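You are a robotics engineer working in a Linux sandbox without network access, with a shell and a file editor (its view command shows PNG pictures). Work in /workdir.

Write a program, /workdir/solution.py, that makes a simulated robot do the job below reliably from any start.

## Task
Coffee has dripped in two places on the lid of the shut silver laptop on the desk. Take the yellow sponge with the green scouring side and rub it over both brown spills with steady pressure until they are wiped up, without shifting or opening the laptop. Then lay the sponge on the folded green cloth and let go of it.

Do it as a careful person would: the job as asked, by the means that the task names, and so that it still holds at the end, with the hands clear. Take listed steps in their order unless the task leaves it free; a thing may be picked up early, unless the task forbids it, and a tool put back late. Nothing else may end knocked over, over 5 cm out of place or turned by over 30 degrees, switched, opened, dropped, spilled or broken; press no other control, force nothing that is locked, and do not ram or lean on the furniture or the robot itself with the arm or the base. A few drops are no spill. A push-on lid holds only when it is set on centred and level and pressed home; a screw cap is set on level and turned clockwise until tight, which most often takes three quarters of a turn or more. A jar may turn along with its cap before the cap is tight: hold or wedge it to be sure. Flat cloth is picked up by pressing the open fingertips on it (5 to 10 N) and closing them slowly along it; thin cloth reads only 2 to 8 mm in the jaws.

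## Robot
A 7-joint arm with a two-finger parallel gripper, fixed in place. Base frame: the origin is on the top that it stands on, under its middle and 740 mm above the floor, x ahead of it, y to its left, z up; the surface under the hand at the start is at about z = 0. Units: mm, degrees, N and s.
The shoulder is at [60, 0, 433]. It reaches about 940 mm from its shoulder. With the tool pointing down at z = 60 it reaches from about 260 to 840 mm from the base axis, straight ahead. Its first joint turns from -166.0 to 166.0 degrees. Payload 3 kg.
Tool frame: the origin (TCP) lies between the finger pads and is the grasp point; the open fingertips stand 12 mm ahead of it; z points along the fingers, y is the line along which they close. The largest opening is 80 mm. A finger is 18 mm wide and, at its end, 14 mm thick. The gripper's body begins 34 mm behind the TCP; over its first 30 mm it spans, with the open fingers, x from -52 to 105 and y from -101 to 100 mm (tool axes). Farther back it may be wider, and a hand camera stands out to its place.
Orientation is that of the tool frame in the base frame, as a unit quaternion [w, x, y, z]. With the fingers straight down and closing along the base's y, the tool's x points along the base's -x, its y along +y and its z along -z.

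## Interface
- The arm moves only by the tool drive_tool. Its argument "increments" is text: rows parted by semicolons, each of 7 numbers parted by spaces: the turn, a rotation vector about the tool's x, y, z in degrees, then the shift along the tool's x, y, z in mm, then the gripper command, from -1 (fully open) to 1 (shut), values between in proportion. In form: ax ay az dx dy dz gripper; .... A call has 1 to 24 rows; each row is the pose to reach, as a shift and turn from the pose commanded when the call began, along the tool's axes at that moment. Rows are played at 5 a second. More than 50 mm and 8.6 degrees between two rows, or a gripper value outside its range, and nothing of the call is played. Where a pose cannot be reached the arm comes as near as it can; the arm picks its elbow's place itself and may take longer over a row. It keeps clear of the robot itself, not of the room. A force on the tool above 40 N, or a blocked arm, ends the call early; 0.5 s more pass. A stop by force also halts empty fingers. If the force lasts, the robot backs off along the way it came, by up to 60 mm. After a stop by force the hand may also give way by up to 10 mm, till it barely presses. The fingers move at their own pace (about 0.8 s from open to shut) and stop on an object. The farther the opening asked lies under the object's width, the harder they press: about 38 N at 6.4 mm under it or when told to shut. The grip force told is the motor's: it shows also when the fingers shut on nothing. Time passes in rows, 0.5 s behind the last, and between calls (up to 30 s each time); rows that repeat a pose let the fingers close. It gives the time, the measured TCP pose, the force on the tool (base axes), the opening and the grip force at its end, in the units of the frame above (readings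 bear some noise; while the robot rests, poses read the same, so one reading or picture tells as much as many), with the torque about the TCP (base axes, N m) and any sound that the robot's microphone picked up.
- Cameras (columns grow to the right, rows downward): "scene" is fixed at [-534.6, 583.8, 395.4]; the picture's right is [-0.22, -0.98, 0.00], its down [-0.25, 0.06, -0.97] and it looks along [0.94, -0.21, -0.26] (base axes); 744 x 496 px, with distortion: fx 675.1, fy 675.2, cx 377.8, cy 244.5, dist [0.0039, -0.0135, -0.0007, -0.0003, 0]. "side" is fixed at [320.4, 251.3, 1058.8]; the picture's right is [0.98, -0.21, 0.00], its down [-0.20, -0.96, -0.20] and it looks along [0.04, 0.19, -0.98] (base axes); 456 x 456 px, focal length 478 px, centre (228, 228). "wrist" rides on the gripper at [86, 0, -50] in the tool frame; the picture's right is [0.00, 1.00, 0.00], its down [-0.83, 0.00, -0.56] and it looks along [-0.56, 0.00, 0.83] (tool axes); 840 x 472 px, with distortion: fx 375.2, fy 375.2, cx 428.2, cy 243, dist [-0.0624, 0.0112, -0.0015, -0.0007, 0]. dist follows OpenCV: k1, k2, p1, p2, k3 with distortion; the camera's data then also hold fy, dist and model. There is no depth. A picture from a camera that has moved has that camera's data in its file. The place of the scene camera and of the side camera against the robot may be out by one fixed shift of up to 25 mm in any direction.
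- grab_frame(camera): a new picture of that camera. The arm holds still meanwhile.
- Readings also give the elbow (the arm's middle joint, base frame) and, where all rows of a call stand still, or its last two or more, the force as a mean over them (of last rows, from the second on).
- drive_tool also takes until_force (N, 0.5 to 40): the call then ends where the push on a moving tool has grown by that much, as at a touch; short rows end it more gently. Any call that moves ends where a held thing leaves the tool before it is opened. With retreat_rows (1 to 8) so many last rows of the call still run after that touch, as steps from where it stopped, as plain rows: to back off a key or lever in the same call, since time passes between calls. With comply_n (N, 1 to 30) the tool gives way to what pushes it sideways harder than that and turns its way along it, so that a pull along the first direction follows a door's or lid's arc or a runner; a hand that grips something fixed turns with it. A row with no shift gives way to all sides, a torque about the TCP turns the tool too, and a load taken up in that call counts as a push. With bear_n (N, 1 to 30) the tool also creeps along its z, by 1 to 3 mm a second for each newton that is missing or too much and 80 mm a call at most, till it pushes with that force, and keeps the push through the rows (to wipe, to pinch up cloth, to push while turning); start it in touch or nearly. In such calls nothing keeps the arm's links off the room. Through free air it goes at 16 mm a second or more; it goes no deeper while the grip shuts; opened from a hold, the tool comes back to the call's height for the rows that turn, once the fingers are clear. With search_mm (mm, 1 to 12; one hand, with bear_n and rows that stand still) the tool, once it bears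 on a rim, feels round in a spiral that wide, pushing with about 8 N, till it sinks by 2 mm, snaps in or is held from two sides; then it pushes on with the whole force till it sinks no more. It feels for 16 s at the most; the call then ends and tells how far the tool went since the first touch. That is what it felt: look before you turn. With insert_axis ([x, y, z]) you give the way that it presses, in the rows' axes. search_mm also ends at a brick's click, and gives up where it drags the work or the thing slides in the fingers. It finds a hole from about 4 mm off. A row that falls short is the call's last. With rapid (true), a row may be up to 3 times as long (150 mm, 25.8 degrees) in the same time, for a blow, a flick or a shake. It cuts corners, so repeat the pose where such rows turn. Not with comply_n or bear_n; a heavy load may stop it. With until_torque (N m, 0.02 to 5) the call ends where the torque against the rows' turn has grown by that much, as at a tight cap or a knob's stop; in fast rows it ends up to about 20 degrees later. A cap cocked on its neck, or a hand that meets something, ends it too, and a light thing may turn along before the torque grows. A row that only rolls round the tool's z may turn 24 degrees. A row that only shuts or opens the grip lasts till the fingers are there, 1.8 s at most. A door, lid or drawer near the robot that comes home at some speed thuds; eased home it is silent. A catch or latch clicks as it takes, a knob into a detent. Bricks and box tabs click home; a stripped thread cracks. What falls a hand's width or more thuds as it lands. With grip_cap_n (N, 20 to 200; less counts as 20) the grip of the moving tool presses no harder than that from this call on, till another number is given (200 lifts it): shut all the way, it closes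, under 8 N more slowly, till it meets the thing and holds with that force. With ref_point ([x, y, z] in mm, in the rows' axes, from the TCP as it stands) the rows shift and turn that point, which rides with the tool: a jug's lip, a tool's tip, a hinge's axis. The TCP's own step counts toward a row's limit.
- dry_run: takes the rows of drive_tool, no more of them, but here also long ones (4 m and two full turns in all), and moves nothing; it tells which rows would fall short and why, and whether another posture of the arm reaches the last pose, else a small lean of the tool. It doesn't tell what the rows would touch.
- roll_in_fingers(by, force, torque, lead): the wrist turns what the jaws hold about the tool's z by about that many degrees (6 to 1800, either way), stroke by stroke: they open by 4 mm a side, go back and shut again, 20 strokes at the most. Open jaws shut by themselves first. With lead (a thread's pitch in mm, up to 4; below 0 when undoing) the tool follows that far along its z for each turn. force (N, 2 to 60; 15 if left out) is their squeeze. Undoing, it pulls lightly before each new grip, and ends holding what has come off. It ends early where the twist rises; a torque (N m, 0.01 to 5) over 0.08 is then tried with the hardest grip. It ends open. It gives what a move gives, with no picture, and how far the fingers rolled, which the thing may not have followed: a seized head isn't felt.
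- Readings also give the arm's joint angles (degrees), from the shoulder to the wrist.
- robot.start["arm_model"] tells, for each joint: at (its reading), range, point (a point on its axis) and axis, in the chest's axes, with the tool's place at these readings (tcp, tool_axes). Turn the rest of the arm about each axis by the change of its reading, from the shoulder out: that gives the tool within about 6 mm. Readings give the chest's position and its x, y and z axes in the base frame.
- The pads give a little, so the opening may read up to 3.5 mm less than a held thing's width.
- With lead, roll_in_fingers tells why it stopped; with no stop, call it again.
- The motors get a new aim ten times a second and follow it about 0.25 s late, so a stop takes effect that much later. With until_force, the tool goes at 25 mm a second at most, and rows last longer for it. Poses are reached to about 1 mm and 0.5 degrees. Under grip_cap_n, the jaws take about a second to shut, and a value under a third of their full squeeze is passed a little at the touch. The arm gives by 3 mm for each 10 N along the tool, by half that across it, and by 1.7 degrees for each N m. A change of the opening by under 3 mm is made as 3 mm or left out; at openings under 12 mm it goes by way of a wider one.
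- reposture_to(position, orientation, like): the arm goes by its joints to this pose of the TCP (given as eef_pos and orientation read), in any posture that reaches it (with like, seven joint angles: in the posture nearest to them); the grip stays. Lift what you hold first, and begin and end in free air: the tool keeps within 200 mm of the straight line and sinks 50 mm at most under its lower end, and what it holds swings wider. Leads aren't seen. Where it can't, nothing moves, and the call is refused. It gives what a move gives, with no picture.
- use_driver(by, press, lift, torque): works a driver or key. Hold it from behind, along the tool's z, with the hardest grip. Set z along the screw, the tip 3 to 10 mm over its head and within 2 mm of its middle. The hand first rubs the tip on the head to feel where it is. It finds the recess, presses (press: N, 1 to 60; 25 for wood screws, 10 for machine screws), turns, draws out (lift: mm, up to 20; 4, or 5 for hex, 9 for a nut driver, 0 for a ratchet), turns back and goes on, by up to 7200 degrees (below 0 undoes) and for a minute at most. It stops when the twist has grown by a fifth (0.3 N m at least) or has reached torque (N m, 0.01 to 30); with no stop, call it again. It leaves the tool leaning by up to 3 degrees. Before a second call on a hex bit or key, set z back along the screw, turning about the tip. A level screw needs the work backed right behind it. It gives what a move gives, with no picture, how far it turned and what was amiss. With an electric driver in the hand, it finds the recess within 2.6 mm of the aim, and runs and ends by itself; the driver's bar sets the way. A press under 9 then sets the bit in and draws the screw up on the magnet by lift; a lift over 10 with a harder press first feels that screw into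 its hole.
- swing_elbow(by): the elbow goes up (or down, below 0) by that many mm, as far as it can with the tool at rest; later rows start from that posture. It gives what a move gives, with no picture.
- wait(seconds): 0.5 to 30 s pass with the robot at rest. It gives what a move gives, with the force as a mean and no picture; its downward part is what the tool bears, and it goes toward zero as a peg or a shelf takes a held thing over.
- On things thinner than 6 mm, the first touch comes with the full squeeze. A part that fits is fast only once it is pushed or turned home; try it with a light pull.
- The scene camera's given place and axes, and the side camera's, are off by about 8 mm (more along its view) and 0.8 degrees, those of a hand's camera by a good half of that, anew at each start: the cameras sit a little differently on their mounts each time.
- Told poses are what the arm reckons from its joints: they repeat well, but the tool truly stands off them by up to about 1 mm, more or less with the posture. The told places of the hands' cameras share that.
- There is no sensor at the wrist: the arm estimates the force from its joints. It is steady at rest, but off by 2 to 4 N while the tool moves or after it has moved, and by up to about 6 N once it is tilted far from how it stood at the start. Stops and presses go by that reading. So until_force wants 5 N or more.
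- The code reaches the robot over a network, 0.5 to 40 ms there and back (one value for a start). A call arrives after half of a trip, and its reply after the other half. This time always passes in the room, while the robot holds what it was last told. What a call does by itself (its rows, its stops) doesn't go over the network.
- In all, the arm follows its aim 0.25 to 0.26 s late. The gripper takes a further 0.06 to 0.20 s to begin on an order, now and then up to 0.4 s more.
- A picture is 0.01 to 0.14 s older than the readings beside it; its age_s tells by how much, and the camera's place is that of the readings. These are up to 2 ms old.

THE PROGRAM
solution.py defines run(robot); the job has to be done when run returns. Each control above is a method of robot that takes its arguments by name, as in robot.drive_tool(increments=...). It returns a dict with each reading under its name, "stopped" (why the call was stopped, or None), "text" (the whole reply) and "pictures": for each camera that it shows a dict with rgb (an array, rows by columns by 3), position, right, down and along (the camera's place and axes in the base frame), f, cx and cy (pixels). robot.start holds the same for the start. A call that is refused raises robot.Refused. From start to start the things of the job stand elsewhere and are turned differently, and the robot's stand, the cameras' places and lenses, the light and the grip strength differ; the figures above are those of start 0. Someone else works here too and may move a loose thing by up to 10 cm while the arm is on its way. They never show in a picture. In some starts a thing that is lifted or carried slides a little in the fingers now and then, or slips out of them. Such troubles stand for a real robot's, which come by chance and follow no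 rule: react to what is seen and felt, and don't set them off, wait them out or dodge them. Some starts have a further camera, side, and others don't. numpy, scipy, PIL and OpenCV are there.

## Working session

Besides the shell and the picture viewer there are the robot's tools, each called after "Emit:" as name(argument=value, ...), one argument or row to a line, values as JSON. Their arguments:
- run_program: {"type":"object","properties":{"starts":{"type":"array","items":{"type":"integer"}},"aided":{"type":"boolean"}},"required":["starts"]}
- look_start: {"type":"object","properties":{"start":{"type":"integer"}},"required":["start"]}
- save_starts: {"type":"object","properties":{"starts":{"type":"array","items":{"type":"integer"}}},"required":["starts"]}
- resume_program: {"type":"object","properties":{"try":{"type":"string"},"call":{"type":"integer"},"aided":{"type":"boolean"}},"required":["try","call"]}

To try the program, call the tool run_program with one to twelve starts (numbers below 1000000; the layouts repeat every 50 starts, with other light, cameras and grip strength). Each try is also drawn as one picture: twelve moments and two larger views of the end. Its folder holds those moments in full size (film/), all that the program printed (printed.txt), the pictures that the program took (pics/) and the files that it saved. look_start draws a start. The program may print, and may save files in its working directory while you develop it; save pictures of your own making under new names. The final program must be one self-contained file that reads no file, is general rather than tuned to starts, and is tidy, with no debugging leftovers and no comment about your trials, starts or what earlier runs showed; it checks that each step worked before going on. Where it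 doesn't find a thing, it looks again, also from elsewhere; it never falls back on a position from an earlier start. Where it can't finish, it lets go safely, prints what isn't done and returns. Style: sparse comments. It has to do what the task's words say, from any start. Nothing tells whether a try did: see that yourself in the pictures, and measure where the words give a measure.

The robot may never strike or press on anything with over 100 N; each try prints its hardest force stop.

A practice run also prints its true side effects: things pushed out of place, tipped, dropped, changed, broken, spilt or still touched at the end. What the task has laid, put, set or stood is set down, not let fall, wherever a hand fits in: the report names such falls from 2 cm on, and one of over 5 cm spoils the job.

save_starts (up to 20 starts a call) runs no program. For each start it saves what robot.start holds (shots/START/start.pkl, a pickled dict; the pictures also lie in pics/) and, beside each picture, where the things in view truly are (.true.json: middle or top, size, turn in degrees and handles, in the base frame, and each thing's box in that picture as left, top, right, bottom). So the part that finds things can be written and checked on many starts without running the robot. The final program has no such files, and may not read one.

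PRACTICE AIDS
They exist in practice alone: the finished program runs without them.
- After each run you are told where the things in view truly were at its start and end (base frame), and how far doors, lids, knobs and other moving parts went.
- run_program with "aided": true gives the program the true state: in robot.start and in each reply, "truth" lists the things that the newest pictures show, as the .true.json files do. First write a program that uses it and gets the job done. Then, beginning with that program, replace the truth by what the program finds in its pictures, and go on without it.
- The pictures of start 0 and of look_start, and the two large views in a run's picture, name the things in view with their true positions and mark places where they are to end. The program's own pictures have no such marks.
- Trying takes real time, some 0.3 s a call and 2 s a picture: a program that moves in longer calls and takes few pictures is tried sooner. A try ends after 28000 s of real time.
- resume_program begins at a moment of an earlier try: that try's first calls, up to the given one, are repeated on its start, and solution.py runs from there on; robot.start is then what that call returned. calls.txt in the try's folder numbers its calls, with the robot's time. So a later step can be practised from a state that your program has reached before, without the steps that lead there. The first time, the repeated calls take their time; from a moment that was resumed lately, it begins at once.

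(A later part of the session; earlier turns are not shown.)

View /workdir/dev/m.png

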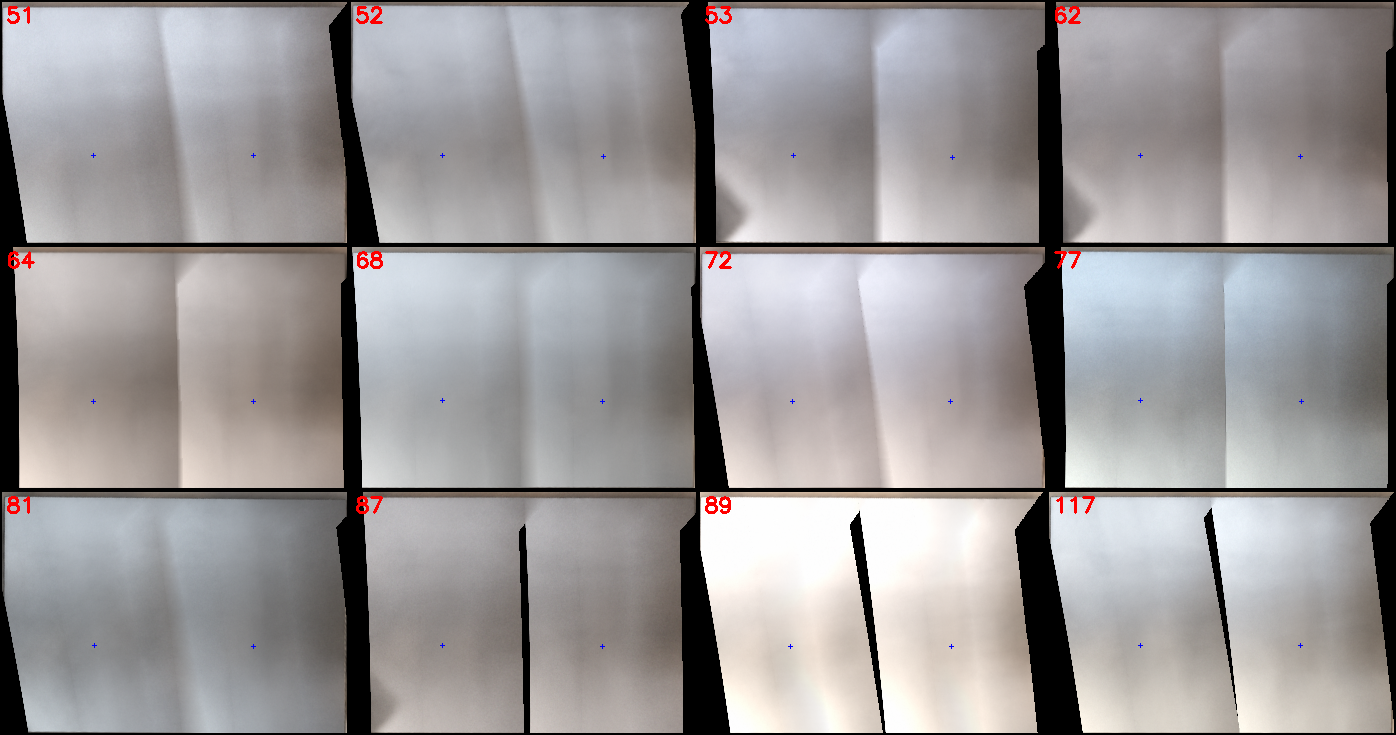

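```bash
cd /workdir/dev && cat p2.py && cat p3.py
```

```text
# ---------------------------------------------------------------- arm

OPEN = 80.0
FINGERTIP = 12.0
GUARD = 12.0
FAR = 560.0
REACH = 842.0


class Unfinished(Exception):
    """A step can't be done."""


class Slipped(Exception):
    """The sponge is no longer held as it should be."""


def polar(angle, distance, z):
    return at_height(SHOULDER + distance * heading(angle), z)


def hand_axes(point, roll, lean=0.0):
    """Tool axes at point: fingers down, leaning outward; at roll 0 the camera is on the robot's side."""
    x = heading(bearing(point) + 180 + roll)
    return turn(heading(bearing(point) - 90), lean) @ np.column_stack([x, np.cross(x, UP), -UP])


def rolls_along(point, yaw):
    """The rolls that put the tool's x along yaw, the handiest first."""
    roll = wrap(yaw - bearing(point), 180)
    rolls = [r for r in (roll, roll - 180, roll + 180) if -110 < r < 200]
    return sorted(rolls, key=lambda r: abs(r - (-25 if radius(point) > FAR else 35)))


def lean_to_reach(point):
    return float(np.interp(radius(point), [770, 803, 828, REACH, 860], [0, 10, 20, 25, 35]))


def plain_posture(point, roll, lean):
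    """Joint angles that keep the whole arm in one upright plane."""
    upper, fore = 326.6, 392.8
    sin, cos = np.sin(np.radians(lean)), np.cos(np.radians(lean))
    out = radius(point) - 207 * sin - 88 * cos
    rise = point[2] - SHOULDER[2] + 207 * cos - 88 * sin
    bend = np.arccos(np.clip((out ** 2 + rise ** 2 - upper ** 2 - fore ** 2) / (2 * upper * fore), -1, 1))
    pitch = np.arctan2(out, rise) - np.arctan2(fore * np.sin(bend), upper + fore * np.cos(bend))
    shoulder, elbow = np.degrees(pitch) - 14.63, np.degrees(bend) + 26.76
    return [float(q) for q in (bearing(point), shoulder, 0, elbow, 0, 180 - shoulder - elbow - lean, -roll)]


class Arm:
    def __init__(self, robot):
        self.robot, self.state = robot, robot.start
        self.opening, self.holding = OPEN, False

    @property
    def position(self):
        return np.array(self.state["eef_pos"], float)

    @property
    def axes(self):
        return Rotation.from_quat(np.roll(self.state["orientation"], -1)).as_matrix()

    @property
    def attitude(self):
        """The tool's roll and lean as hand_axes takes them."""
        angle, axes = bearing(self.position), self.axes
        lean = np.degrees(np.arctan2(axes[:, 2] @ heading(angle), -axes[2, 2]))
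        x = turn(heading(angle - 90), -lean) @ axes[:, 0]
        return wrap(angle_of(x) - angle - 225) + 45, lean

    @property
    def gripping(self):
        return self.state["grasp_force"] > 1.5

    def rows(self, poses):
        here, axes, grip = self.position, self.axes, 1 - 2 * self.opening / OPEN
        rows = [(*Rotation.from_matrix(axes.T @ aim).as_rotvec(degrees=True), *(point - here) @ axes, grip)
                for point, aim in poses]
        return ";".join(" ".join(f"{value:.3f}" for value in row) for row in rows)

    def accept(self, state):
        self.state = state
        if self.holding and not self.gripping:
            self.holding = False
            raise Slipped

    def reaches(self, poses):
        return "would fall short" not in self.robot.dry_run(increments=self.rows(poses))

    def drive(self, poses, **options):
        """Play the poses; False if something is in the way."""
        for _ in range(len(poses) + 3):
            if not poses:
                return True
            self.accept(self.robot.drive_tool(increments=self.rows(poses[:24]), **options))
            stop = self.state["stopped"]
            # The soft sponge can read as lost for a moment although it is still gripped.
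            wobble = stop and re.search(r"row (\d+): the held thing left", stop)
            if stop and not wobble:
                return False
            poses = poses[int(wobble[1]) - 1 if wobble else 24:]
        return False

    def wait(self, seconds):
        self.accept(self.robot.wait(seconds=seconds))

    def push(self):
        """The upward force on the tool at rest."""
        self.wait(0.5)
        return self.state["ft_force"][2]

    def shift(self, offset, step=30.0, **options):
        count = int(np.ceil(np.linalg.norm(offset) / step))
        return self.drive([(self.position + offset * share, self.axes)
                           for share in [*np.linspace(0, 1, count + 1)[1:], 1]], **options)

    def rise(self, z):
        return self.position[2] > z - 2 or self.shift((z - self.position[2]) * UP)

    def travel(self, point, roll, lean=0.0, **options):
        """Swing round the base to a pose."""
        start = np.array([bearing(self.position), radius(self.position), self.position[2], *self.attitude])
        change = np.array([bearing(point), radius(point), point[2], roll, lean]) - start
        length = np.linalg.norm([np.radians(change[0]) * max(start[1], radius(point)), *change[1:3]])
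        count = int(max(length / 30, (abs(change[0] + change[3]) + abs(change[4])) / 7)) + 1
        stations = [start + change * share for share in [*np.linspace(0, 1, count + 1)[1:], 1]]
        return self.drive([(polar(*s[:3]), hand_axes(polar(*s[:3]), *s[3:])) for s in stations], **options)

    def go(self, point, roll, lean=0.0, **options):
        """Travel through free air, and untwist the arm if there is room for it."""
        if not self.travel(point, roll, lean, **options):
            raise Unfinished(f"the arm was stopped: {self.state['stopped']}")
        joints = self.state["joint angles"]
        if max(abs(joints[2]), abs(joints[4])) > 25 and point[2] >= 120 and radius(point) <= FAR:
            orientation = np.roll(Rotation.from_matrix(hand_axes(point, roll, lean)).as_quat(), 1)
            with suppress(self.robot.Refused):
                self.accept(self.robot.reposture_to(position=point.tolist(), orientation=orientation.tolist(),
                                                    like=plain_posture(point, roll, lean)))

    def set_opening(self, opening):
        if opening != self.opening:
            self.holding, self.opening = False, opening
            self.drive([(self.position, self.axes)] * 3)

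    def obstructions(self):
        """Point sets round the fingers and the held sponge."""
        half = self.state["width"] / 2
        parts = [np.array([[x, side * (half + y), z] for x in (-14, 16)
                           for y, z in ((-7, 16), (22, 16), (-7, -40), (45, -40))]) for side in (-1, 1)]
        if self.holding:
            parts.append(slab([102, 76], 0, -10, 29))
        return [self.position + part @ self.axes.T for part in parts]


# ---------------------------------------------------------------- job

SQUEEZED = 46.0
GRASP_Z = 26.0
SQUASH = 6.0
CARRY_Z = 88.0
FINGERS = np.array([[x, y, 0] for x in (-10, 0, 10) for y in (-54, -38, 38, 54)], float)
# Sideways start and end of each rub across a spill, and the length of its strokes.
RUBS = ((55, -15, 12), (-50, 20, 22), (50, -20, 22), (-25, 25, 22))
EXTRA_RUBS = 5


@dataclass
class Spill:
    place: np.ndarray
    rubs: int = 0
    gone: bool = False


class Job:
    def __init__(self, robot):
        self.robot, self.arm = robot, Arm(robot)
        self.mount = np.zeros(6)
        self.sponge = self.cloth = self.lid = self.taken_from = None
        self.spills, self.laid = [], False
        views = [View(picture) for picture in robot.start["pictures"].values()]
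        greens = [place for view in views for place in view.blobs(view.classes["green"] > 0, 20, 600, 40000)]
        self.facing = np.median([bearing(place) for place in greens or [self.arm.position]]) - 8

    # ------------------------------------------------------------ looking

    def look(self):
        picture = self.robot.grab_frame(camera="wrist")["pictures"]["wrist"]
        return View(picture, self.mount, self.arm.obstructions())

    def draw_back(self):
        """Lift the hand and bring it in from the far part of the desk without turning it."""
        arm = self.arm
        arm.rise(CARRY_Z)
        if radius(arm.position) > FAR:
            arm.go(polar(bearing(arm.position), 500, max(arm.position[2], 125)), arm.attitude[0])

    def overviews(self):
        """Pictures from high above the desk, each from another place."""
        self.draw_back()
        for swing, distance in ((0, 330), (20, 450), (-20, 330), (0, 520), (45, 330)):
            self.arm.go(polar(self.facing + swing, distance, 320), 0)
            yield self.look()

    def views_round(self, middle):
        views = []
        for roll, z, offset in ((-25, 170, 20), (40, 240, 50), (95, 170, 20)):
            point = middle + offset * hand_axes(middle, roll)[:, 0]
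            self.arm.go(polar(bearing(point), np.clip(radius(point), 330, 500), z), roll)
            views.append(self.look())
        return views

    def survey(self):
        """Find the spills and sight them from several sides, which also fixes the lid and the camera's mount."""
        for overview in self.overviews():
            spills = find_spills(overview, 1.25 * self.arm.position, 380)[:2]
            if len(spills) < 2:
                continue
            middle = np.mean(spills, axis=0)
            views = [overview, *self.views_round(middle)]
            sightings = [(view.picture, k, view.project(seen)) for view in views
                         for seen in find_spills(view, middle, 200)
                         for k, spill in enumerate(spills) if span(seen, spill) < 30]
            if min(sum(index == k for _, index, _ in sightings) for k in (0, 1)) < 3:
                continue
            mount, spills, misfit = calibrate(sightings, spills)
            views = [View(view.picture, mount, view.hidden) for view in views]
            if misfit < 4 and (lid := find_lid(views, spills)):
                self.mount, self.lid, self.spills = mount, lid, [Spill(place) for place in spills]
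                self.spot_sponge(views[0])
                return
        raise Unfinished("the laptop with its two spills was not found")

    def follow_laptop(self):
        """Measure the lid anew and carry the spills' places along with it."""
        lid = find_lid([next(self.overviews()), *self.views_round(self.lid.centre)], [self.lid.centre])
        if lid is None:
            raise Unfinished("the laptop was not found again")
        change = turn(UP, wrap(lid.yaw - self.lid.yaw, 180))
        for spill in self.spills:
            spill.place = lid.centre + change @ (spill.place - self.lid.centre)
        self.lid = lid

    def spot_sponge(self, view):
        self.cloth = find_cloth(view, near=self.cloth) or self.cloth
        self.sponge = find_sponge(view, self.lid, self.cloth, self.sponge)
        if self.sponge:
            self.cloth = find_cloth(view, self.sponge, self.cloth) or self.cloth
        return self.sponge

    def in_hand(self):
        """Whether the wrist camera shows the sponge between the fingers."""
        view = View(self.look().picture, self.mount)
        patch = self.arm.position + slab([60, 30], 0, -5, 5) @ self.arm.axes.T
        sums, counts = paint(view, [(patch, np.maximum(view.classes["green"], view.classes["yellow"]))])
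        return sums[0] > 0

    # ------------------------------------------------------------ picking up

    def hover(self, point, roll, lean=0.0):
        """Come over a place and feel the way down to it; False if something is in the way."""
        arm = self.arm
        if span(arm.position, point) > 40 or abs(arm.attitude[0] - roll) > 20:
            self.draw_back()
            z = 250 if radius(point) > FAR else 160
            arm.go(polar(bearing(point), np.clip(radius(point), 330, FAR), z), roll)
            arm.go(polar(bearing(point), np.clip(radius(point), 330, 740), z), roll, until_force=GUARD)
        return arm.travel(point, roll, lean, until_force=GUARD)

    def pick_up(self):
        for _ in range(10):
            if not self.sponge and not any(map(self.spot_sponge, self.overviews())):
                raise Unfinished("the sponge was not found")
            self.arm.set_opening(OPEN)
            expected = self.sponge.centre
            self.hover(polar(bearing(expected), np.clip(radius(expected), 320, 740), 160),
                       rolls_along(expected, self.sponge.yaw)[0])
            if self.spot_sponge(self.look()) and span(self.sponge.centre, expected) < 40 and self.grasp():
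                return
        raise Unfinished("the sponge could not be picked up")

    def grasp(self):
        """Take the sponge across its width, or else lay it flat or make room for that."""
        arm, sponge = self.arm, self.sponge
        if abs(sponge.axes[2, 2]) < 0.5:
            return self.drag(-45 * sponge.axes[:, 2])
        point = sponge.centre + (GRASP_Z - SPONGE[2] / 2) * UP
        outward = heading(bearing(point))
        rolls = [roll for roll in rolls_along(point, sponge.yaw)
                 if all(arm.reaches([(point + spare * outward, hand_axes(point, roll))]) for spare in (-8, 8))]
        if not rolls:
            return self.drag(outward * (30 if radius(point) < FAR else -50))
        fingers = point + FINGERS @ hand_axes(point, rolls[0]).T
        for thing in filter(None, (self.lid, self.cloth)):
            gaps = thing.gap(fingers)
            if gaps.min() < 3 and thing.gap(point)[0] > 0:
                return self.drag(heading(angle_of(point - fingers[gaps.argmin()])) * (15 - gaps.min()))
        if not self.hover(point + 50 * UP, rolls[0]):
            return self.drag(-50 * outward)
        close = self.spot_sponge(self.look())
        if not close or np.linalg.norm(close.centre - sponge.centre) > 6 or abs(wrap(close.yaw - sponge.yaw, 180)) > 8:
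            return False
        point, roll = at_height(close.centre, point[2]), rolls[0] + wrap(close.yaw - sponge.yaw, 180)
        self.sponge, self.taken_from = None, (point, roll)
        if arm.travel(point + 30 * UP, roll) and arm.travel(point, roll, until_force=7):
            arm.set_opening(SQUEEZED)
            arm.holding = arm.gripping
        if not arm.holding:
            self.sponge = close
            arm.set_opening(OPEN)
        arm.rise(CARRY_Z)
        if arm.holding and not self.in_hand():
            raise Slipped
        return arm.holding

    def drag(self, offset):
        """Slide the sponge with the fingertips on its top."""
        arm, sponge = self.arm, self.sponge
        point = sponge.top + FINGERTIP * UP
        point += 20 * heading(angle_of(offset)) * (1 if radius(point) > 760 else -0.6)
        lean = lean_to_reach(point)
        arm.set_opening(20)
        for roll in rolls_along(point, angle_of(offset) + 90):
            if arm.reaches([(point, hand_axes(point, roll, lean))]) and self.hover(point + 10 * UP, roll, lean):
                arm.shift(-15 * UP, step=2, until_force=6)
                arm.shift(offset, step=5, until_force=GUARD)
                self.sponge = replace(sponge, centre=sponge.centre + offset)
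                break
        arm.rise(CARRY_Z + 30)
        return False

    def sponge_row(self):
        """The row of the wrist picture at which the largest yellow patch begins."""
        labels, count = ndimage.label(classify(self.look().rgb)["yellow"] > 0)
        sizes = np.bincount(labels.ravel())[1:]
        return np.nonzero(labels == sizes.argmax() + 1)[0].min() if count and sizes.max() > 2000 else np.nan

    def let_go(self):
        """Open the hand. The foam can cling to a finger, so see that it stays behind before lifting."""
        arm = self.arm
        point, axes = arm.position, arm.axes
        for attempt in range(8):
            arm.set_opening(OPEN)
            arm.shift(6 * UP)
            row = self.sponge_row()
            clings = arm.shift(20 * axes[:, 0], step=5, until_force=7) and self.sponge_row() - row < 30
            if not clings:
                break
            arm.shift(-20 * axes[:, 0], step=8)
            arm.shift(point - arm.position)
            arm.set_opening(SQUEEZED if attempt % 2 else 60)
        arm.set_opening(OPEN)
        arm.shift(50 * UP, step=10)

    def put_back(self):
        """Set down whatever is still between the fingers where it was taken from."""
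        arm = self.arm
        arm.holding = False
        if arm.opening == SQUEEZED and (arm.gripping or self.in_hand()):
            point, roll = self.taken_from
            self.hover(point + 30 * UP, roll)
            arm.shift(-30 * UP, step=3, until_force=6)
            self.let_go()
        arm.set_opening(OPEN)
        arm.rise(CARRY_Z + 30)

    # ------------------------------------------------------------ wiping

    def view_of(self, place, z):
        """A picture of a place on the lid, taken past the held sponge."""
        self.arm.go(polar(bearing(place), radius(place) + 72, z), 0, -10)
        return self.look()

    def confirm(self, spill):
        seen = [place for place in find_spills(self.view_of(spill.place, 140), spill.place, 100)
                if span(place, spill.place) < 10]
        if not seen:
            self.follow_laptop()

    def residue(self, spill):
        outward = heading(bearing(spill.place))
        left = np.concatenate([find_residue(self.view_of(spill.place + offset * outward, 220), self.lid)
                               for offset in (-28, 24)])
        return left[np.linalg.norm(left - spill.place, axis=1) < 110]

    def press_on_lid(self):
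        """Lower the sponge till it is squashed by a few millimetres; it then pushes like a spring."""
        arm = self.arm
        z = LID_Z + GRASP_Z - SQUASH
        arm.shift((z + 22 - arm.position[2]) * UP, step=8)
        free = arm.push()
        arm.shift(-22 * UP, step=4, until_force=10)
        for _ in range(12):
            if arm.push() - free > 2.5:
                return
            if arm.position[2] < LID_Z + FINGERTIP + 6:
                break
            arm.shift(-1.5 * UP)
        raise Slipped

    def rub(self, start, end, stroke):
        """Scrub to and fro along the sponge's length while moving from start to end."""
        arm = self.arm
        axes = hand_axes((start + end) / 2, 0)
        path = np.linspace(start, end, 24) + np.outer(np.resize([0, -stroke, 0, stroke], 24), axes[:, 0])
        for _ in range(6):
            if arm.reaches([(at_height(point + 8 * axes[:, 0], LID_Z + FINGERTIP), axes) for point in path]):
                break
            path -= 8 * axes[:, 0]
        L("outward", span(path[0], start))
        arm.go(at_height(path[0], CARRY_Z), wrap(bearing((start + end) / 2) - bearing(path[0])))
        self.press_on_lid()
        arm.drive([(at_height(point, arm.position[2]), axes) for point in path[1:]])
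        arm.rise(CARRY_Z)

    def wipe(self, spill):
        if spill.rubs == 0:
            self.confirm(spill)
        outward, across = heading(bearing(spill.place)), heading(bearing(spill.place) + 90)
        across *= np.sign(across @ (spill.place - self.lid.centre)) or 1
        while spill.rubs < len(RUBS):
            start, end, stroke = RUBS[spill.rubs]
            self.rub(spill.place + start * across, spill.place + end * across, stroke)
            spill.rubs += 1
        while len(left := self.residue(spill)):
            L("left", len(left), left.mean(axis=0) - spill.place)
            if spill.rubs >= len(RUBS) + EXTRA_RUBS:
                return
            mark = max(left, key=lambda point: np.sum(np.linalg.norm(left - point, axis=1) < 25)) - spill.place
            middle = spill.place + np.clip(mark @ outward, -25, 25) * outward
            side = np.clip(mark @ across, -65, 65)
            self.rub(middle + side * across, middle + (side - np.copysign(35, side)) * across, 22)
            spill.rubs += 1
        spill.gone = True

    # ------------------------------------------------------------ laying down

    def come_to_cloth(self):
        """Bring the sponge over the cloth, with the hand's camera on the side away from the laptop."""
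        arm = self.arm
        for _ in range(5):
            self.cloth = self.cloth or next(filter(None, map(find_cloth, self.overviews())), None)
            if self.cloth is None:
                break
            centre = self.cloth.centre
            roll = -90 if bearing(centre) > bearing(self.lid.centre) else 90
            if radius(arm.position) < FAR:
                arm.go(polar(bearing(centre), 480, 125), roll)
            arm.go(polar(bearing(centre), min(radius(centre) - 110, 750), 125), roll, until_force=GUARD)
            self.cloth = find_cloth(self.look(), near=self.cloth)
            if self.cloth is None or span(self.cloth.centre, centre) > 30:
                continue
            centre = self.cloth.centre
            point = polar(bearing(centre), min(radius(centre) - 25 * np.radians(lean_to_reach(centre)), REACH), 0)
            lean = lean_to_reach(point)
            sin, cos = np.sin(np.radians(lean)), np.cos(np.radians(lean))
            z = CLOTH[2] + max(GRASP_Z * cos + SPONGE[1] / 2 * sin - 4, FINGERTIP * cos + 54 * sin + 4)
            arm.go(at_height(point, z + 30), roll, lean, until_force=GUARD)
            self.cloth = find_cloth(self.look(), near=self.cloth)
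            if self.cloth and span(self.cloth.centre, centre) < 25:
                return
        raise Unfinished("the cloth was not found")

    def lay_down(self):
        arm = self.arm
        self.come_to_cloth()
        arm.shift(-30 * UP, step=2.5, until_force=5)
        self.let_go()
        point = arm.position + 20 * arm.axes[:, 0]
        arm.go(polar(bearing(point), min(radius(point) - 90, 740), 170), arm.attitude[0])
        self.laid = self.rests_on_cloth()

    def rests_on_cloth(self):
        """Watch the sponge till it lies still, and tell whether that is well within the cloth."""
        before = self.spot_sponge(self.look())
        for _ in range(6):
            self.arm.wait(3)
            if not self.spot_sponge(self.look()):
                return False
            if before and span(before.centre, self.sponge.centre) < 2:
                break
            before = self.sponge
        return self.cloth.gap(self.sponge.centre)[0] < -20

    def do(self):
        self.survey()
        for _ in range(8):
            try:
                self.pick_up()
                for spill in sorted(self.spills, key=lambda spill: span(spill.place, self.arm.position)):
                    if not spill.gone:
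                        self.wipe(spill)
                self.lay_down()
            except Slipped:
                self.put_back()
            if self.laid:
                return
        raise Unfinished("the sponge would not stay in the fingers or on the cloth")


def run(robot):
    job = Job(robot)
    try:
        job.do()
    except (Unfinished, robot.Refused) as trouble:
        print(f"Stopped: {trouble}.")
        with suppress(Unfinished, robot.Refused):
            job.put_back()
    with suppress(Unfinished, robot.Refused):
        job.draw_back()
        job.arm.rise(200)
    if not job.spills or not all(spill.gone for spill in job.spills):
        print("Not done: the lid was not seen to be clean.")
    if not job.laid:
        print("Not done: the sponge is not on the cloth.")
```

```bash
cd /workdir/dev && cat p1.py p1b.py dbg.py build.py summ.py
```

```text
"""Wipe the coffee off the shut laptop with the sponge, then lay the sponge on the cloth.

Lengths are in mm, angles in degrees and forces in N; places are in the base frame.
"""
import re
from contextlib import suppress
from dataclasses import dataclass, replace
from functools import cached_property
from itertools import product

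import cv2
import numpy as np
from scipy import ndimage
from scipy.optimize import least_squares
from scipy.spatial.transform import Rotation

UP = np.array([0.0, 0.0, 1.0])

SPONGE = np.array([96.0, 66.0, 32.0])
SCOURER = 7.0
CLOTH = np.array([158.0, 158.0, 19.0])
LAPTOP = np.array([344.0, 240.0, 28.0])
LID_Z = LAPTOP[2]

SHOULDER = np.array([60.0, 0.0, 433.0])


# ---------------------------------------------------------------- geometry

def heading(angle):
    return np.array([np.cos(np.radians(angle)), np.sin(np.radians(angle)), 0.0])


def angle_of(vector):
    return float(np.degrees(np.arctan2(vector[1], vector[0])))


def bearing(point):
    return angle_of(point[:2] - SHOULDER[:2])


def radius(point):
    return float(np.linalg.norm(point[:2] - SHOULDER[:2]))


def span(a, b):
    return float(np.linalg.norm(a[:2] - b[:2]))


def at_height(point, z):
    return np.array([point[0], point[1], z], float)


def wrap(angle, period=360.0):
    return (angle + period / 2) % period - period / 2


def turn(axis, angle):
    return Rotation.from_rotvec(np.asarray(axis, float) * angle, degrees=True).as_matrix()


def outline(length, width, rounding=0.0):
    """Points round a rectangle with rounded corners, as (n, 3) at z = 0."""
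    return np.array([[sx * (length / 2 - rounding), sy * (width / 2 - rounding), 0]
                     + rounding * heading(90 * k + a)
                     for k, (sx, sy) in enumerate(((1, 1), (-1, 1), (-1, -1), (1, -1)))
                     for a in (0, 45, 90)])


@dataclass
class Box:
    """A thing's middle, its size along its own axes, and those axes as columns."""
    centre: np.ndarray
    size: np.ndarray
    axes: np.ndarray
    score: float = 0.0

    @property
    def yaw(self):
        return angle_of(self.axes[:, 0])

    @property
    def top(self):
        return self.centre + np.abs(self.axes[2]) @ self.size / 2 * UP

    def points(self, local):
        return self.centre + local @ self.axes.T

    def gap(self, points):
        """Level distance of each point from the footprint, negative inside."""
        over = np.abs((np.atleast_2d(points) - self.centre) @ self.axes)[:, :2] - self.size[:2] / 2
        return np.linalg.norm(np.maximum(over, 0), axis=1) + np.minimum(over.max(axis=1), 0)


def climb(score, start, steps, halvings):
    """Maximise score by a pattern search; return the best arguments and their score."""
    best, steps = np.array(start, float), np.array(steps, float)
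    top = score(best)
    for _ in range(halvings):
        for _ in range(12):
            before = top
            for step in np.concatenate([np.diag(steps), -np.diag(steps)]):
                if step.any() and (value := score(best + step)) > top:
                    best, top = best + step, value
            if top == before:
                break
        steps /= 2
    return best, top


# ---------------------------------------------------------------- pictures

def classify(rgb):
    """Maps from -1 to 1 of how green and how yellow each pixel is, the colour cast removed."""
    logs = np.log(cv2.GaussianBlur(rgb.astype(np.float32), (0, 0), 0.8) + 8)
    over_red, over_blue = logs[..., 1] - logs[..., 0], logs[..., 1] - logs[..., 2]
    grey = (np.abs(over_red) < 0.22) & (np.abs(over_blue) < 0.3) & (logs[..., 1] > 4.3)
    if grey.sum() > 1000:
        over_red = over_red - np.median(over_red[grey])
        over_blue = over_blue - np.median(over_blue[grey])
    green = np.minimum(over_red - 0.14, over_blue - 0.04) / 0.08
    yellow = np.minimum.reduce([over_blue - 0.3, over_red + 0.33 * over_blue, 0.17 - over_red]) / 0.06
    return {"green": np.clip(green, -1, 1).astype(np.float32), "yellow": np.clip(yellow, -1, 1).astype(np.float32)}


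class View:
    """A picture with its camera; mount is a correction (shift, turn) in the camera's axes."""

    def __init__(self, picture, mount=np.zeros(6), hidden=()):
        self.picture, self.mount, self.hidden = picture, mount, hidden
        self.rgb = np.ascontiguousarray(picture["rgb"], np.uint8)
        told = np.array([picture[k] for k in ("right", "down", "along")], float)
        self.origin = np.array(picture["position"], float) + mount[:3] @ told
        self.axes = turn(mount[3:], 1.0) @ told
        self.lens = np.array([[picture["f"], 0, picture["cx"]],
                              [0, picture.get("fy", picture["f"]), picture["cy"]], [0, 0, 1]], float)
        self.dist = np.array(picture.get("dist", np.zeros(5)), float)

    def project(self, points):
        local = (points - self.origin) @ self.axes.T
        x, y = np.moveaxis(local[..., :2] / np.maximum(local[..., 2:], 1.0), -1, 0)
        r2 = np.minimum(x * x + y * y, 2.5)
        k1, k2, p1, p2, k3 = self.dist
        gain = 1 + r2 * (k1 + r2 * (k2 + r2 * k3))
        bent = np.stack([x * gain + 2 * p1 * x * y + p2 * (r2 + 2 * x * x),
                         y * gain + 2 * p2 * x * y + p1 * (r2 + 2 * y * y)], axis=-1)
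        return np.clip(bent * np.diag(self.lens)[:2] + self.lens[:2, 2], -4000, 4000)

    def locate(self, pixel, z):
        """Where a pixel's ray meets the level z, or None if it runs too flat."""
        flat = cv2.undistortPoints(np.array(pixel, float).reshape(1, 1, 2), self.lens, self.dist)
        ray = np.append(flat.ravel(), 1.0) @ self.axes
        return self.origin + ray * (z - self.origin[2]) / ray[2] if ray[2] < -0.1 else None

    def plan(self, centre, half, pitch=1.0):
        """The level through centre seen from above: colours, validity and each cell's place."""
        ticks = np.arange(-half, half + pitch / 2, pitch)
        places = centre + np.stack([*np.meshgrid(ticks, ticks), np.zeros((len(ticks),) * 2)], axis=-1)
        pixels = self.project(places).astype(np.float32)
        colours = cv2.remap(self.rgb, pixels, None, cv2.INTER_LINEAR, borderMode=cv2.BORDER_REPLICATE)
        return colours, cv2.remap(self.clear, pixels, None, cv2.INTER_NEAREST) > 0, places

    @cached_property
    def clear(self):
        """1 where neither the fingers nor a held thing can be in the way."""
        mask = np.ones(self.rgb.shape[:2], np.uint8)
        for points in self.hidden:
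            cv2.fillConvexPoly(mask, cv2.convexHull(self.project(points).astype(np.int32)), 0)
        return mask

    @cached_property
    def classes(self):
        return {name: values * self.clear for name, values in classify(self.rgb).items()}

    @cached_property
    def grids(self):
        """Each pixel's column and row."""
        return np.indices(self.rgb.shape[:2], np.float32)[::-1]

    def blobs(self, mask, z, least, most):
        """Middles of the mask's patches that lie in reach and cover least to most mm2."""
        mask = cv2.morphologyEx(mask.astype(np.uint8), cv2.MORPH_OPEN, np.ones((2, 2), np.uint8))
        _, _, stats, middles = cv2.connectedComponentsWithStats(mask)
        found = []
        for pixels, middle in zip(stats[1:, cv2.CC_STAT_AREA], middles[1:]):
            place = self.locate(middle, z) if pixels >= 20 else None
            if place is not None and 150 < radius(place) < 1100:
                area = pixels * (np.linalg.norm(place - self.origin) / self.lens[0, 0]) ** 2
                if least < area < most:
                    found.append((area, place))
        return [place for _, place in sorted(found, key=lambda item: -item[0])[:5]]


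# ---------------------------------------------------------------- sponge and cloth

def slab(size, rounding, low, high):
    rim = outline(size[0], size[1], rounding)
    return np.concatenate([rim + low * UP, rim + high * UP])


SPLIT = SPONGE[2] / 2 - SCOURER
SPONGE_FOAM = slab(SPONGE - 1, 8, -SPONGE[2] / 2 + 1, SPLIT)
SPONGE_PAD = slab(SPONGE - 1, 8, SPLIT, SPONGE[2] / 2 - 1)
CLOTH_BODY = slab(CLOTH, 6, -CLOTH[2] / 2, CLOTH[2] / 2)
RESTS = ((np.eye(3), SPONGE[2]), (turn([1, 0, 0], 180), SPONGE[2]), (turn([1, 0, 0], 90), SPONGE[1]))


def paint(view, layers):
    """For (points, map) layers from back to front: the sum of each map over what shows of it,
    and the number of those pixels."""
    hulls = [cv2.convexHull((view.project(points) * 8).astype(np.int32)) for points, _ in layers]
    corners = np.concatenate(hulls).reshape(-1, 2) // 8
    limit = view.rgb.shape[1::-1]
    (left, top), (right, bottom) = np.clip([corners.min(axis=0), corners.max(axis=0) + 2], 0, limit)
    if right <= left or bottom <= top:
        return np.zeros(len(layers)), np.zeros(len(layers))
    labels = np.zeros((bottom - top, right - left), np.uint8)
    for k, hull in enumerate(hulls):
        cv2.fillConvexPoly(labels, hull - np.int32([8 * left, 8 * top]), k + 1, shift=3)
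    masks = [cv2.compare(labels, k + 1, cv2.CMP_EQ) & view.clear[top:bottom, left:right]
             for k in range(len(layers))]
    counts = np.array([cv2.countNonZero(mask) for mask in masks], float)
    means = [cv2.mean(values[top:bottom, left:right], mask)[0] for (_, values), mask in zip(layers, masks)]
    return counts * means, counts


def green_beside(view, points):
    """The green map with nothing to be gained where these points show."""
    inside = np.zeros(view.rgb.shape[:2], np.uint8)
    cv2.fillConvexPoly(inside, cv2.convexHull(view.project(points).astype(np.int32)), 1)
    return np.where(inside, np.minimum(view.classes["green"], 0), view.classes["green"])


def sponge_match(view, box, maps):
    """Sums of the two maps and pixel counts over the yellow and the green part of a sponge at this pose."""
    layers = [(box.points(part), values) for part, values in zip((SPONGE_FOAM, SPONGE_PAD), maps)]
    order = 1 if (view.origin - box.centre) @ box.axes[:, 2] > SPLIT else -1
    sums, counts = paint(view, layers[::order])
    return sums[::order], counts[::order]


def centre_on(view, box, part, seed):
    """Shift a sponge till what shows of its yellow (0) or green (1) part is centred on the seed."""
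    for _ in range(2):
        matches = [sponge_match(view, box, (grid, grid)) for grid in view.grids]
        if matches[0][1][part] > 0:
            middle = view.locate([sums[part] / counts[part] for sums, counts in matches], seed[2])
            box = box if middle is None else replace(box, centre=box.centre + seed - middle)
    return box


def fit_sponge(view, box, maps, halvings):
    """Refine a sponge's place and yaw."""
    def moved(change):
        return replace(box, centre=box.centre + at_height(change, 0), axes=turn(UP, change[2]) @ box.axes)

    change, score = climb(lambda c: sponge_match(view, moved(c), maps)[0] @ [2, 1], np.zeros(3), [4, 4, 4], halvings)
    return replace(moved(change), score=score)


def is_sponge(view, box):
    sums, counts = sponge_match(view, box, (view.classes["yellow"], view.classes["green"]))
    return counts.min() > 0.015 * counts.sum() > 2 and (sums > 0.25 * counts).all() and sums.sum() > 0.6 * counts.sum()


def find_sponge(view, lid, cloth=None, near=None):
    """The sponge on the desk, the lid or the cloth, lying on either face or standing on its side."""
    yellow, green = view.classes["yellow"], view.classes["green"]
    labels, _ = ndimage.label(yellow > 0)
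    touching = np.unique(labels[ndimage.binary_dilation(green > 0, iterations=4)])
    if cloth is not None:
        green = green_beside(view, cloth.points(CLOTH_BODY))
    seeds = [(0, seed) for seed in view.blobs(np.isin(labels, touching[touching > 0]), 25, 60, 11000)]
    seeds += [(1, seed) for seed in view.blobs(green > 0, 35, 600, 11000)]
    supports = [thing for thing in (lid, cloth) if thing is not None]

    def level_at(point):
        return max((thing.size[2] for thing in supports if thing.gap(point)[0] < 0), default=0.0)

    rough = [] if near is None else [fit_sponge(view, near, (yellow, green), 1)]
    for (part, seed), (rest, height) in product(seeds, RESTS):
        for level in {0.0, *(thing.size[2] for thing in supports if thing.gap(seed)[0] < 60)}:
            middle = view.locate(view.project(seed), level + height / 2)
            boxes = [centre_on(view, Box(middle, SPONGE, turn(UP, yaw) @ rest), part, middle)
                     for yaw in range(0, 180 if height == SPONGE[2] else 360, 15)]
            boxes.sort(key=lambda box: -sponge_match(view, box, (yellow, green))[0] @ [2, 1])
            fits = [fit_sponge(view, box, (yellow, green), 1) for box in boxes[:2]]
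            rough += [box for box in fits if level_at(box.centre) == level]
    rough.sort(key=lambda box: -box.score)
    fine = [fit_sponge(view, box, (yellow, green), 4) for box in rough[:5]]
    return max((box for box in fine if is_sponge(view, box)), key=lambda box: box.score, default=None)


def find_cloth(view, sponge=None, near=None):
    if sponge is not None:
        view = View(view.picture, view.mount, [*view.hidden, sponge.points(slab(SPONGE + 6, 0, -18, 18))])
    green = view.classes["green"]

    def posed(pose):
        return Box(at_height(pose, CLOTH[2] / 2), CLOTH, turn(UP, pose[2]))

    def match(pose):
        return paint(view, [(posed(pose).points(CLOTH_BODY), green)])

    def score(pose):
        total = match(pose)[0][0]
        return total if near is None else total - abs(total) * min(span(pose, near.centre), 100) / 600

    starts = [(*seed[:2], yaw) for seed in view.blobs(green > 0, CLOTH[2], 2000, 40000) for yaw in (0, 30, 60)]
    if near is not None:
        starts.append((*near.centre[:2], near.yaw))
    fits = [climb(score, start, [16, 16, 10], 5) for start in starts]
    if not fits:
        return None
    pose, _ = max(fits, key=lambda fit: fit[1])
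    (total,), (count,) = match(pose)
    return posed(pose) if total > 0.6 * count > 100 else None


# ---------------------------------------------------------------- laptop and spills

def redness(colours):
    logs = np.log(colours.astype(np.float32) + 8)
    return logs[..., 0] - logs[..., 1]


def find_spills(view, centre, half):
    """Middles of the dark brown puddles that lie on a plain, pale ground, the likeliest first."""
    colours, valid, places = view.plan(at_height(centre, LID_Z + 1), half)
    colours = cv2.GaussianBlur(colours, (0, 0), 0.8)
    ground = cv2.medianBlur(colours, 91)
    red = redness(colours) - redness(ground)
    light = np.log(colours[..., 1] + 8.0) - np.log(ground[..., 1] + 8.0)
    mask = ndimage.binary_fill_holes(ndimage.binary_closing((light < -0.5) & (red > 0.08), iterations=2))
    labels, _ = ndimage.label(mask)
    found = []
    for k, cut in enumerate(ndimage.find_objects(labels), 1):
        cut = tuple(slice(max(part.start - 16, 0), part.stop + 16) for part in cut)
        blob = labels[cut] == k
        if not 150 < blob.sum() < 4000:
            continue
        away = ndimage.distance_transform_edt(~blob)
        ring = (away > 5) & (away < 14)
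        strength = np.percentile(red[cut][blob], 80)
        plain = np.abs(light[cut][ring]) < 0.3
        if (valid[cut][away < 4].all() and strength > 0.25 and plain.mean() > 0.9
                and np.median(redness(colours[cut])[ring]) < 0.3):
            found.append((strength * blob.sum(), places[cut][blob].mean(axis=0)))
    return [place for _, place in sorted(found, key=lambda item: -item[0])]


def calibrate(sightings, spills):
    """The wrist camera's mount and the spills' places from (picture, spill index, pixel) sightings."""
    def places(values):
        return [at_height(xy, LID_Z + 1) for xy in values[6:].reshape(-1, 2)]

    def misfit(values):
        points = places(values)
        seen = [View(picture, values[:6]).project(points[k]) - pixel for picture, k, pixel in sightings]
        return np.concatenate([*seen, values[:6] / [5, 5, 8, 0.5, 0.5, 0.5]])

    start = np.concatenate([np.zeros(6), *[spill[:2] for spill in spills]])
    result = least_squares(misfit, start, loss="soft_l1", f_scale=2.0)
    return result.x[:6], places(result.x), float(np.abs(result.fun[:-6]).max())


def find_lid(views, spills, pitch=2.0):
    """The laptop as the rectangle round the spills whose sides run along the most edges."""
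    middle = at_height(np.mean(spills, axis=0), LID_Z)
    half, angles = 400, np.radians(np.arange(0, 180, 5))
    edges = np.zeros((len(angles), int(2 * half / pitch) + 1, int(2 * half / pitch) + 1), np.float32)
    seen = np.zeros(edges.shape[1:], np.float32)
    for view in views:
        colours, valid, _ = view.plan(middle, half, pitch)
        logs = cv2.GaussianBlur(np.log(colours.astype(np.float32) + 8), (0, 0), 0.7)
        dx, dy = (cv2.Sobel(logs, cv2.CV_32F, *order) / 8 for order in ((1, 0), (0, 1)))
        valid = ndimage.binary_erosion(valid, iterations=2)
        seen += valid
        for k, a in enumerate(angles):
            across = np.abs(dx * np.cos(a) + dy * np.sin(a)).max(axis=2)
            along = np.abs(dy * np.cos(a) - dx * np.sin(a)).max(axis=2)
            edges[k] += valid * np.sqrt(np.clip(across - 2 * along, 0, 0.08))
    edges /= seen + 0.5
    ticks = np.linspace(-0.48, 0.48, 40)[:, None]

    def scores(centres, yaw):
        axes = turn(UP, yaw)[:2, :2].T
        total = 0.0
        for k in (0, 1):
            side = ticks * LAPTOP[1 - k] * axes[1 - k]
            offsets = np.concatenate([side + sign * LAPTOP[k] / 2 * axes[k] for sign in (-1, 1)])
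            cells = ((centres[:, None] + offsets - middle[:2] + half) / pitch).astype(np.float32)
            layer = edges[round((yaw + 90 * k) / 5) % len(angles)]
            total = total + cv2.remap(layer, cells, None, cv2.INTER_LINEAR).mean(axis=1)
        return total

    candidates = []
    for yaw in np.arange(0, 180, 1.5):
        axes = turn(UP, yaw)[:2, :2].T
        local = np.array(spills)[:, :2] @ axes.T
        low, high = local.max(axis=0) - LAPTOP[:2] / 2 + 10, local.min(axis=0) + LAPTOP[:2] / 2 - 10
        if (high > low).all():
            centres = np.mgrid[low[0]:high[0]:3, low[1]:high[1]:3].reshape(2, -1).T @ axes
            values = scores(centres, yaw)
            candidates.append((values.max(), (*centres[values.argmax()], yaw)))
    fits = [climb(lambda p: scores(p[None, :2], p[2])[0], start, [2, 2, 0.6], 3)
            for _, start in sorted(candidates, reverse=True)[:5]]
    pose, score = max(fits, key=lambda fit: fit[1], default=(None, 0))
    return Box(at_height(pose, LID_Z / 2), LAPTOP, turn(UP, pose[2]), score) if score > 0.22 else None


def find_residue(view, lid):
    """Places of what is left on the lid: drops and sharp rims of film, both tanner than the metal beside them."""
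    colours, valid, places = view.plan(at_height(lid.centre, LID_Z), 210)
    sponge = ndimage.binary_opening(np.maximum(*classify(colours).values()) > 0, iterations=4)
    valid &= ~ndimage.binary_dilation(sponge, iterations=8)
    valid &= lid.gap(places.reshape(-1, 3)).reshape(valid.shape) < -5
    logs = np.log(colours.astype(np.float32) + 8)
    tan, weight = logs[..., 0] - logs[..., 2], valid.astype(np.float32)
    fine, coarse = (cv2.GaussianBlur(tan * weight, (0, 0), sigma) / (cv2.GaussianBlur(weight, (0, 0), sigma) + 1e-6)
                    for sigma in (1.8, 5))
    return places[ndimage.binary_opening(ndimage.binary_erosion(valid, iterations=7) & (fine - coarse > 0.015))]


import json as _json, sys as _sys, pickle as _pickle
np.set_printoptions(precision=1, suppress=True, linewidth=220)
_log = open("log.txt", "w")
def L(*a):
    print(*a, file=_log); _log.flush()
def _b(b):
    return None if b is None else "%s yaw %.1f up %.2f" % (b.centre, b.yaw, b.axes[2, 2])
_accept = Arm.accept
def _acc(self, s):
    f = _sys._getframe(1); names = []
    while f and f.f_code.co_name != "run":
        if not f.f_code.co_name.startswith(("<", "_", "drive")): names.append(f.f_code.co_name)
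        f = f.f_back
    L("  t=%.1f" % s["clock"], "/".join(names[::-1]), s["eef_pos"], "F", s["ft_force"], "w", s["width"], s["grasp_force"], "q", np.round(s["joint angles"]).astype(int), s["stopped"] or "", s.get("sound", "") or "")
    if s["stopped"] or "heard" in s["text"] or "sound" in s["text"]: L("    TEXT", s["text"][:500].replace("\n", " | "))
    return _accept(self, s)
Arm.accept = _acc
_look = Job.look
_n = [0]
def _lk(self):
    v = _look(self); _n[0] += 1
    L("LOOK", _n[0], _sys._getframe(1).f_code.co_name, "sponge", _b(self.sponge), "cloth", _b(self.cloth))
    _pickle.dump(dict(who=_sys._getframe(1).f_code.co_name, mount=self.mount, hidden=v.hidden, p=self.arm.position, R=self.arm.axes, holding=self.arm.holding, spills=[(x.place, x.rubs) for x in self.spills],
                      **{k: (None if getattr(self, k) is None else (getattr(self, k).centre, getattr(self, k).size, getattr(self, k).axes)) for k in ("sponge", "cloth", "lid")}), open("look%02d.pkl" % _n[0], "wb"))
    return v
Job.look = _lk
def _trace(cls, name):
    fn = getattr(cls, name)
    def _w(self, *a, **k):
        L(">>", name, *[x for x in a if isinstance(x, (np.ndarray, int, float))])
        try:
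            r = fn(self, *a, **k)
        except Exception as e:
            L("<<", name, "RAISED", type(e).__name__, e); raise
        L("<<", name, r if isinstance(r, (bool, np.bool_, float, np.integer)) else "", "sponge", _b(self.sponge), "cloth", _b(self.cloth))
        return r
    setattr(cls, name, _w)
for _name in ("survey", "spot_sponge", "grasp", "drag", "rub", "lay_down", "put_back", "follow_laptop", "in_hand", "press_on_lid", "let_go", "sponge_row"):
    _trace(Job, _name)
import sys
s=''.join(open('/workdir/dev/'+f).read() for f in ['p1.py','p1b.py','p2.py','p3.py']+(['dbg.py'] if 'dbg' in sys.argv else [])+[a for a in sys.argv[1:] if a.endswith('.py')])
open('/workdir/solution.py','w').write(s); compile(s,'s','exec'); print(len(s.splitlines()),'lines')
import sys,glob,re
for d in sorted(glob.glob('/workdir/runs/%s_*'%sys.argv[1]),key=lambda d:int(d.split('start')[1])):
    t=open(d+'/log.txt').read(); lines=t.splitlines()
    ev=[]
    for l in lines:
        if l.startswith('left'): ev.append(l)
        if 'RAISED' in l or l.startswith(('>> drag','>> put_back','>> follow')): ev.append(l[:40])
        if l.startswith('  t=') and 'stopped' in l and 'held thing' not in l and 'press_on' not in l and 'lay_down/shift' not in l: ev.append(l.split()[1][-30:]+' '+l[l.index('stopped'):][:60])
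    rows=re.findall(r'<< sponge_row (\S+)',t); ev.append('rows '+' '.join(rows))
    tail=t[t.rfind('>> lay_down'):]
    sp=re.findall(r'<< spot_sponge  sponge (\[.*?\]|None)',tail); cl=re.findall(r'cloth (\[.*?\])',tail)
    print(d.split('start')[1],'rubs',t.count('>> rub'),'grasps',t.count('>> grasp'),' '.join(re.sub(r'\.\d','',x[:-7]) for x in sp),'| cloth',cl[-1:] and cl[-1], '|', '; '.join(ev), '|', open(d+'/printed.txt').read().strip()[:200])
```

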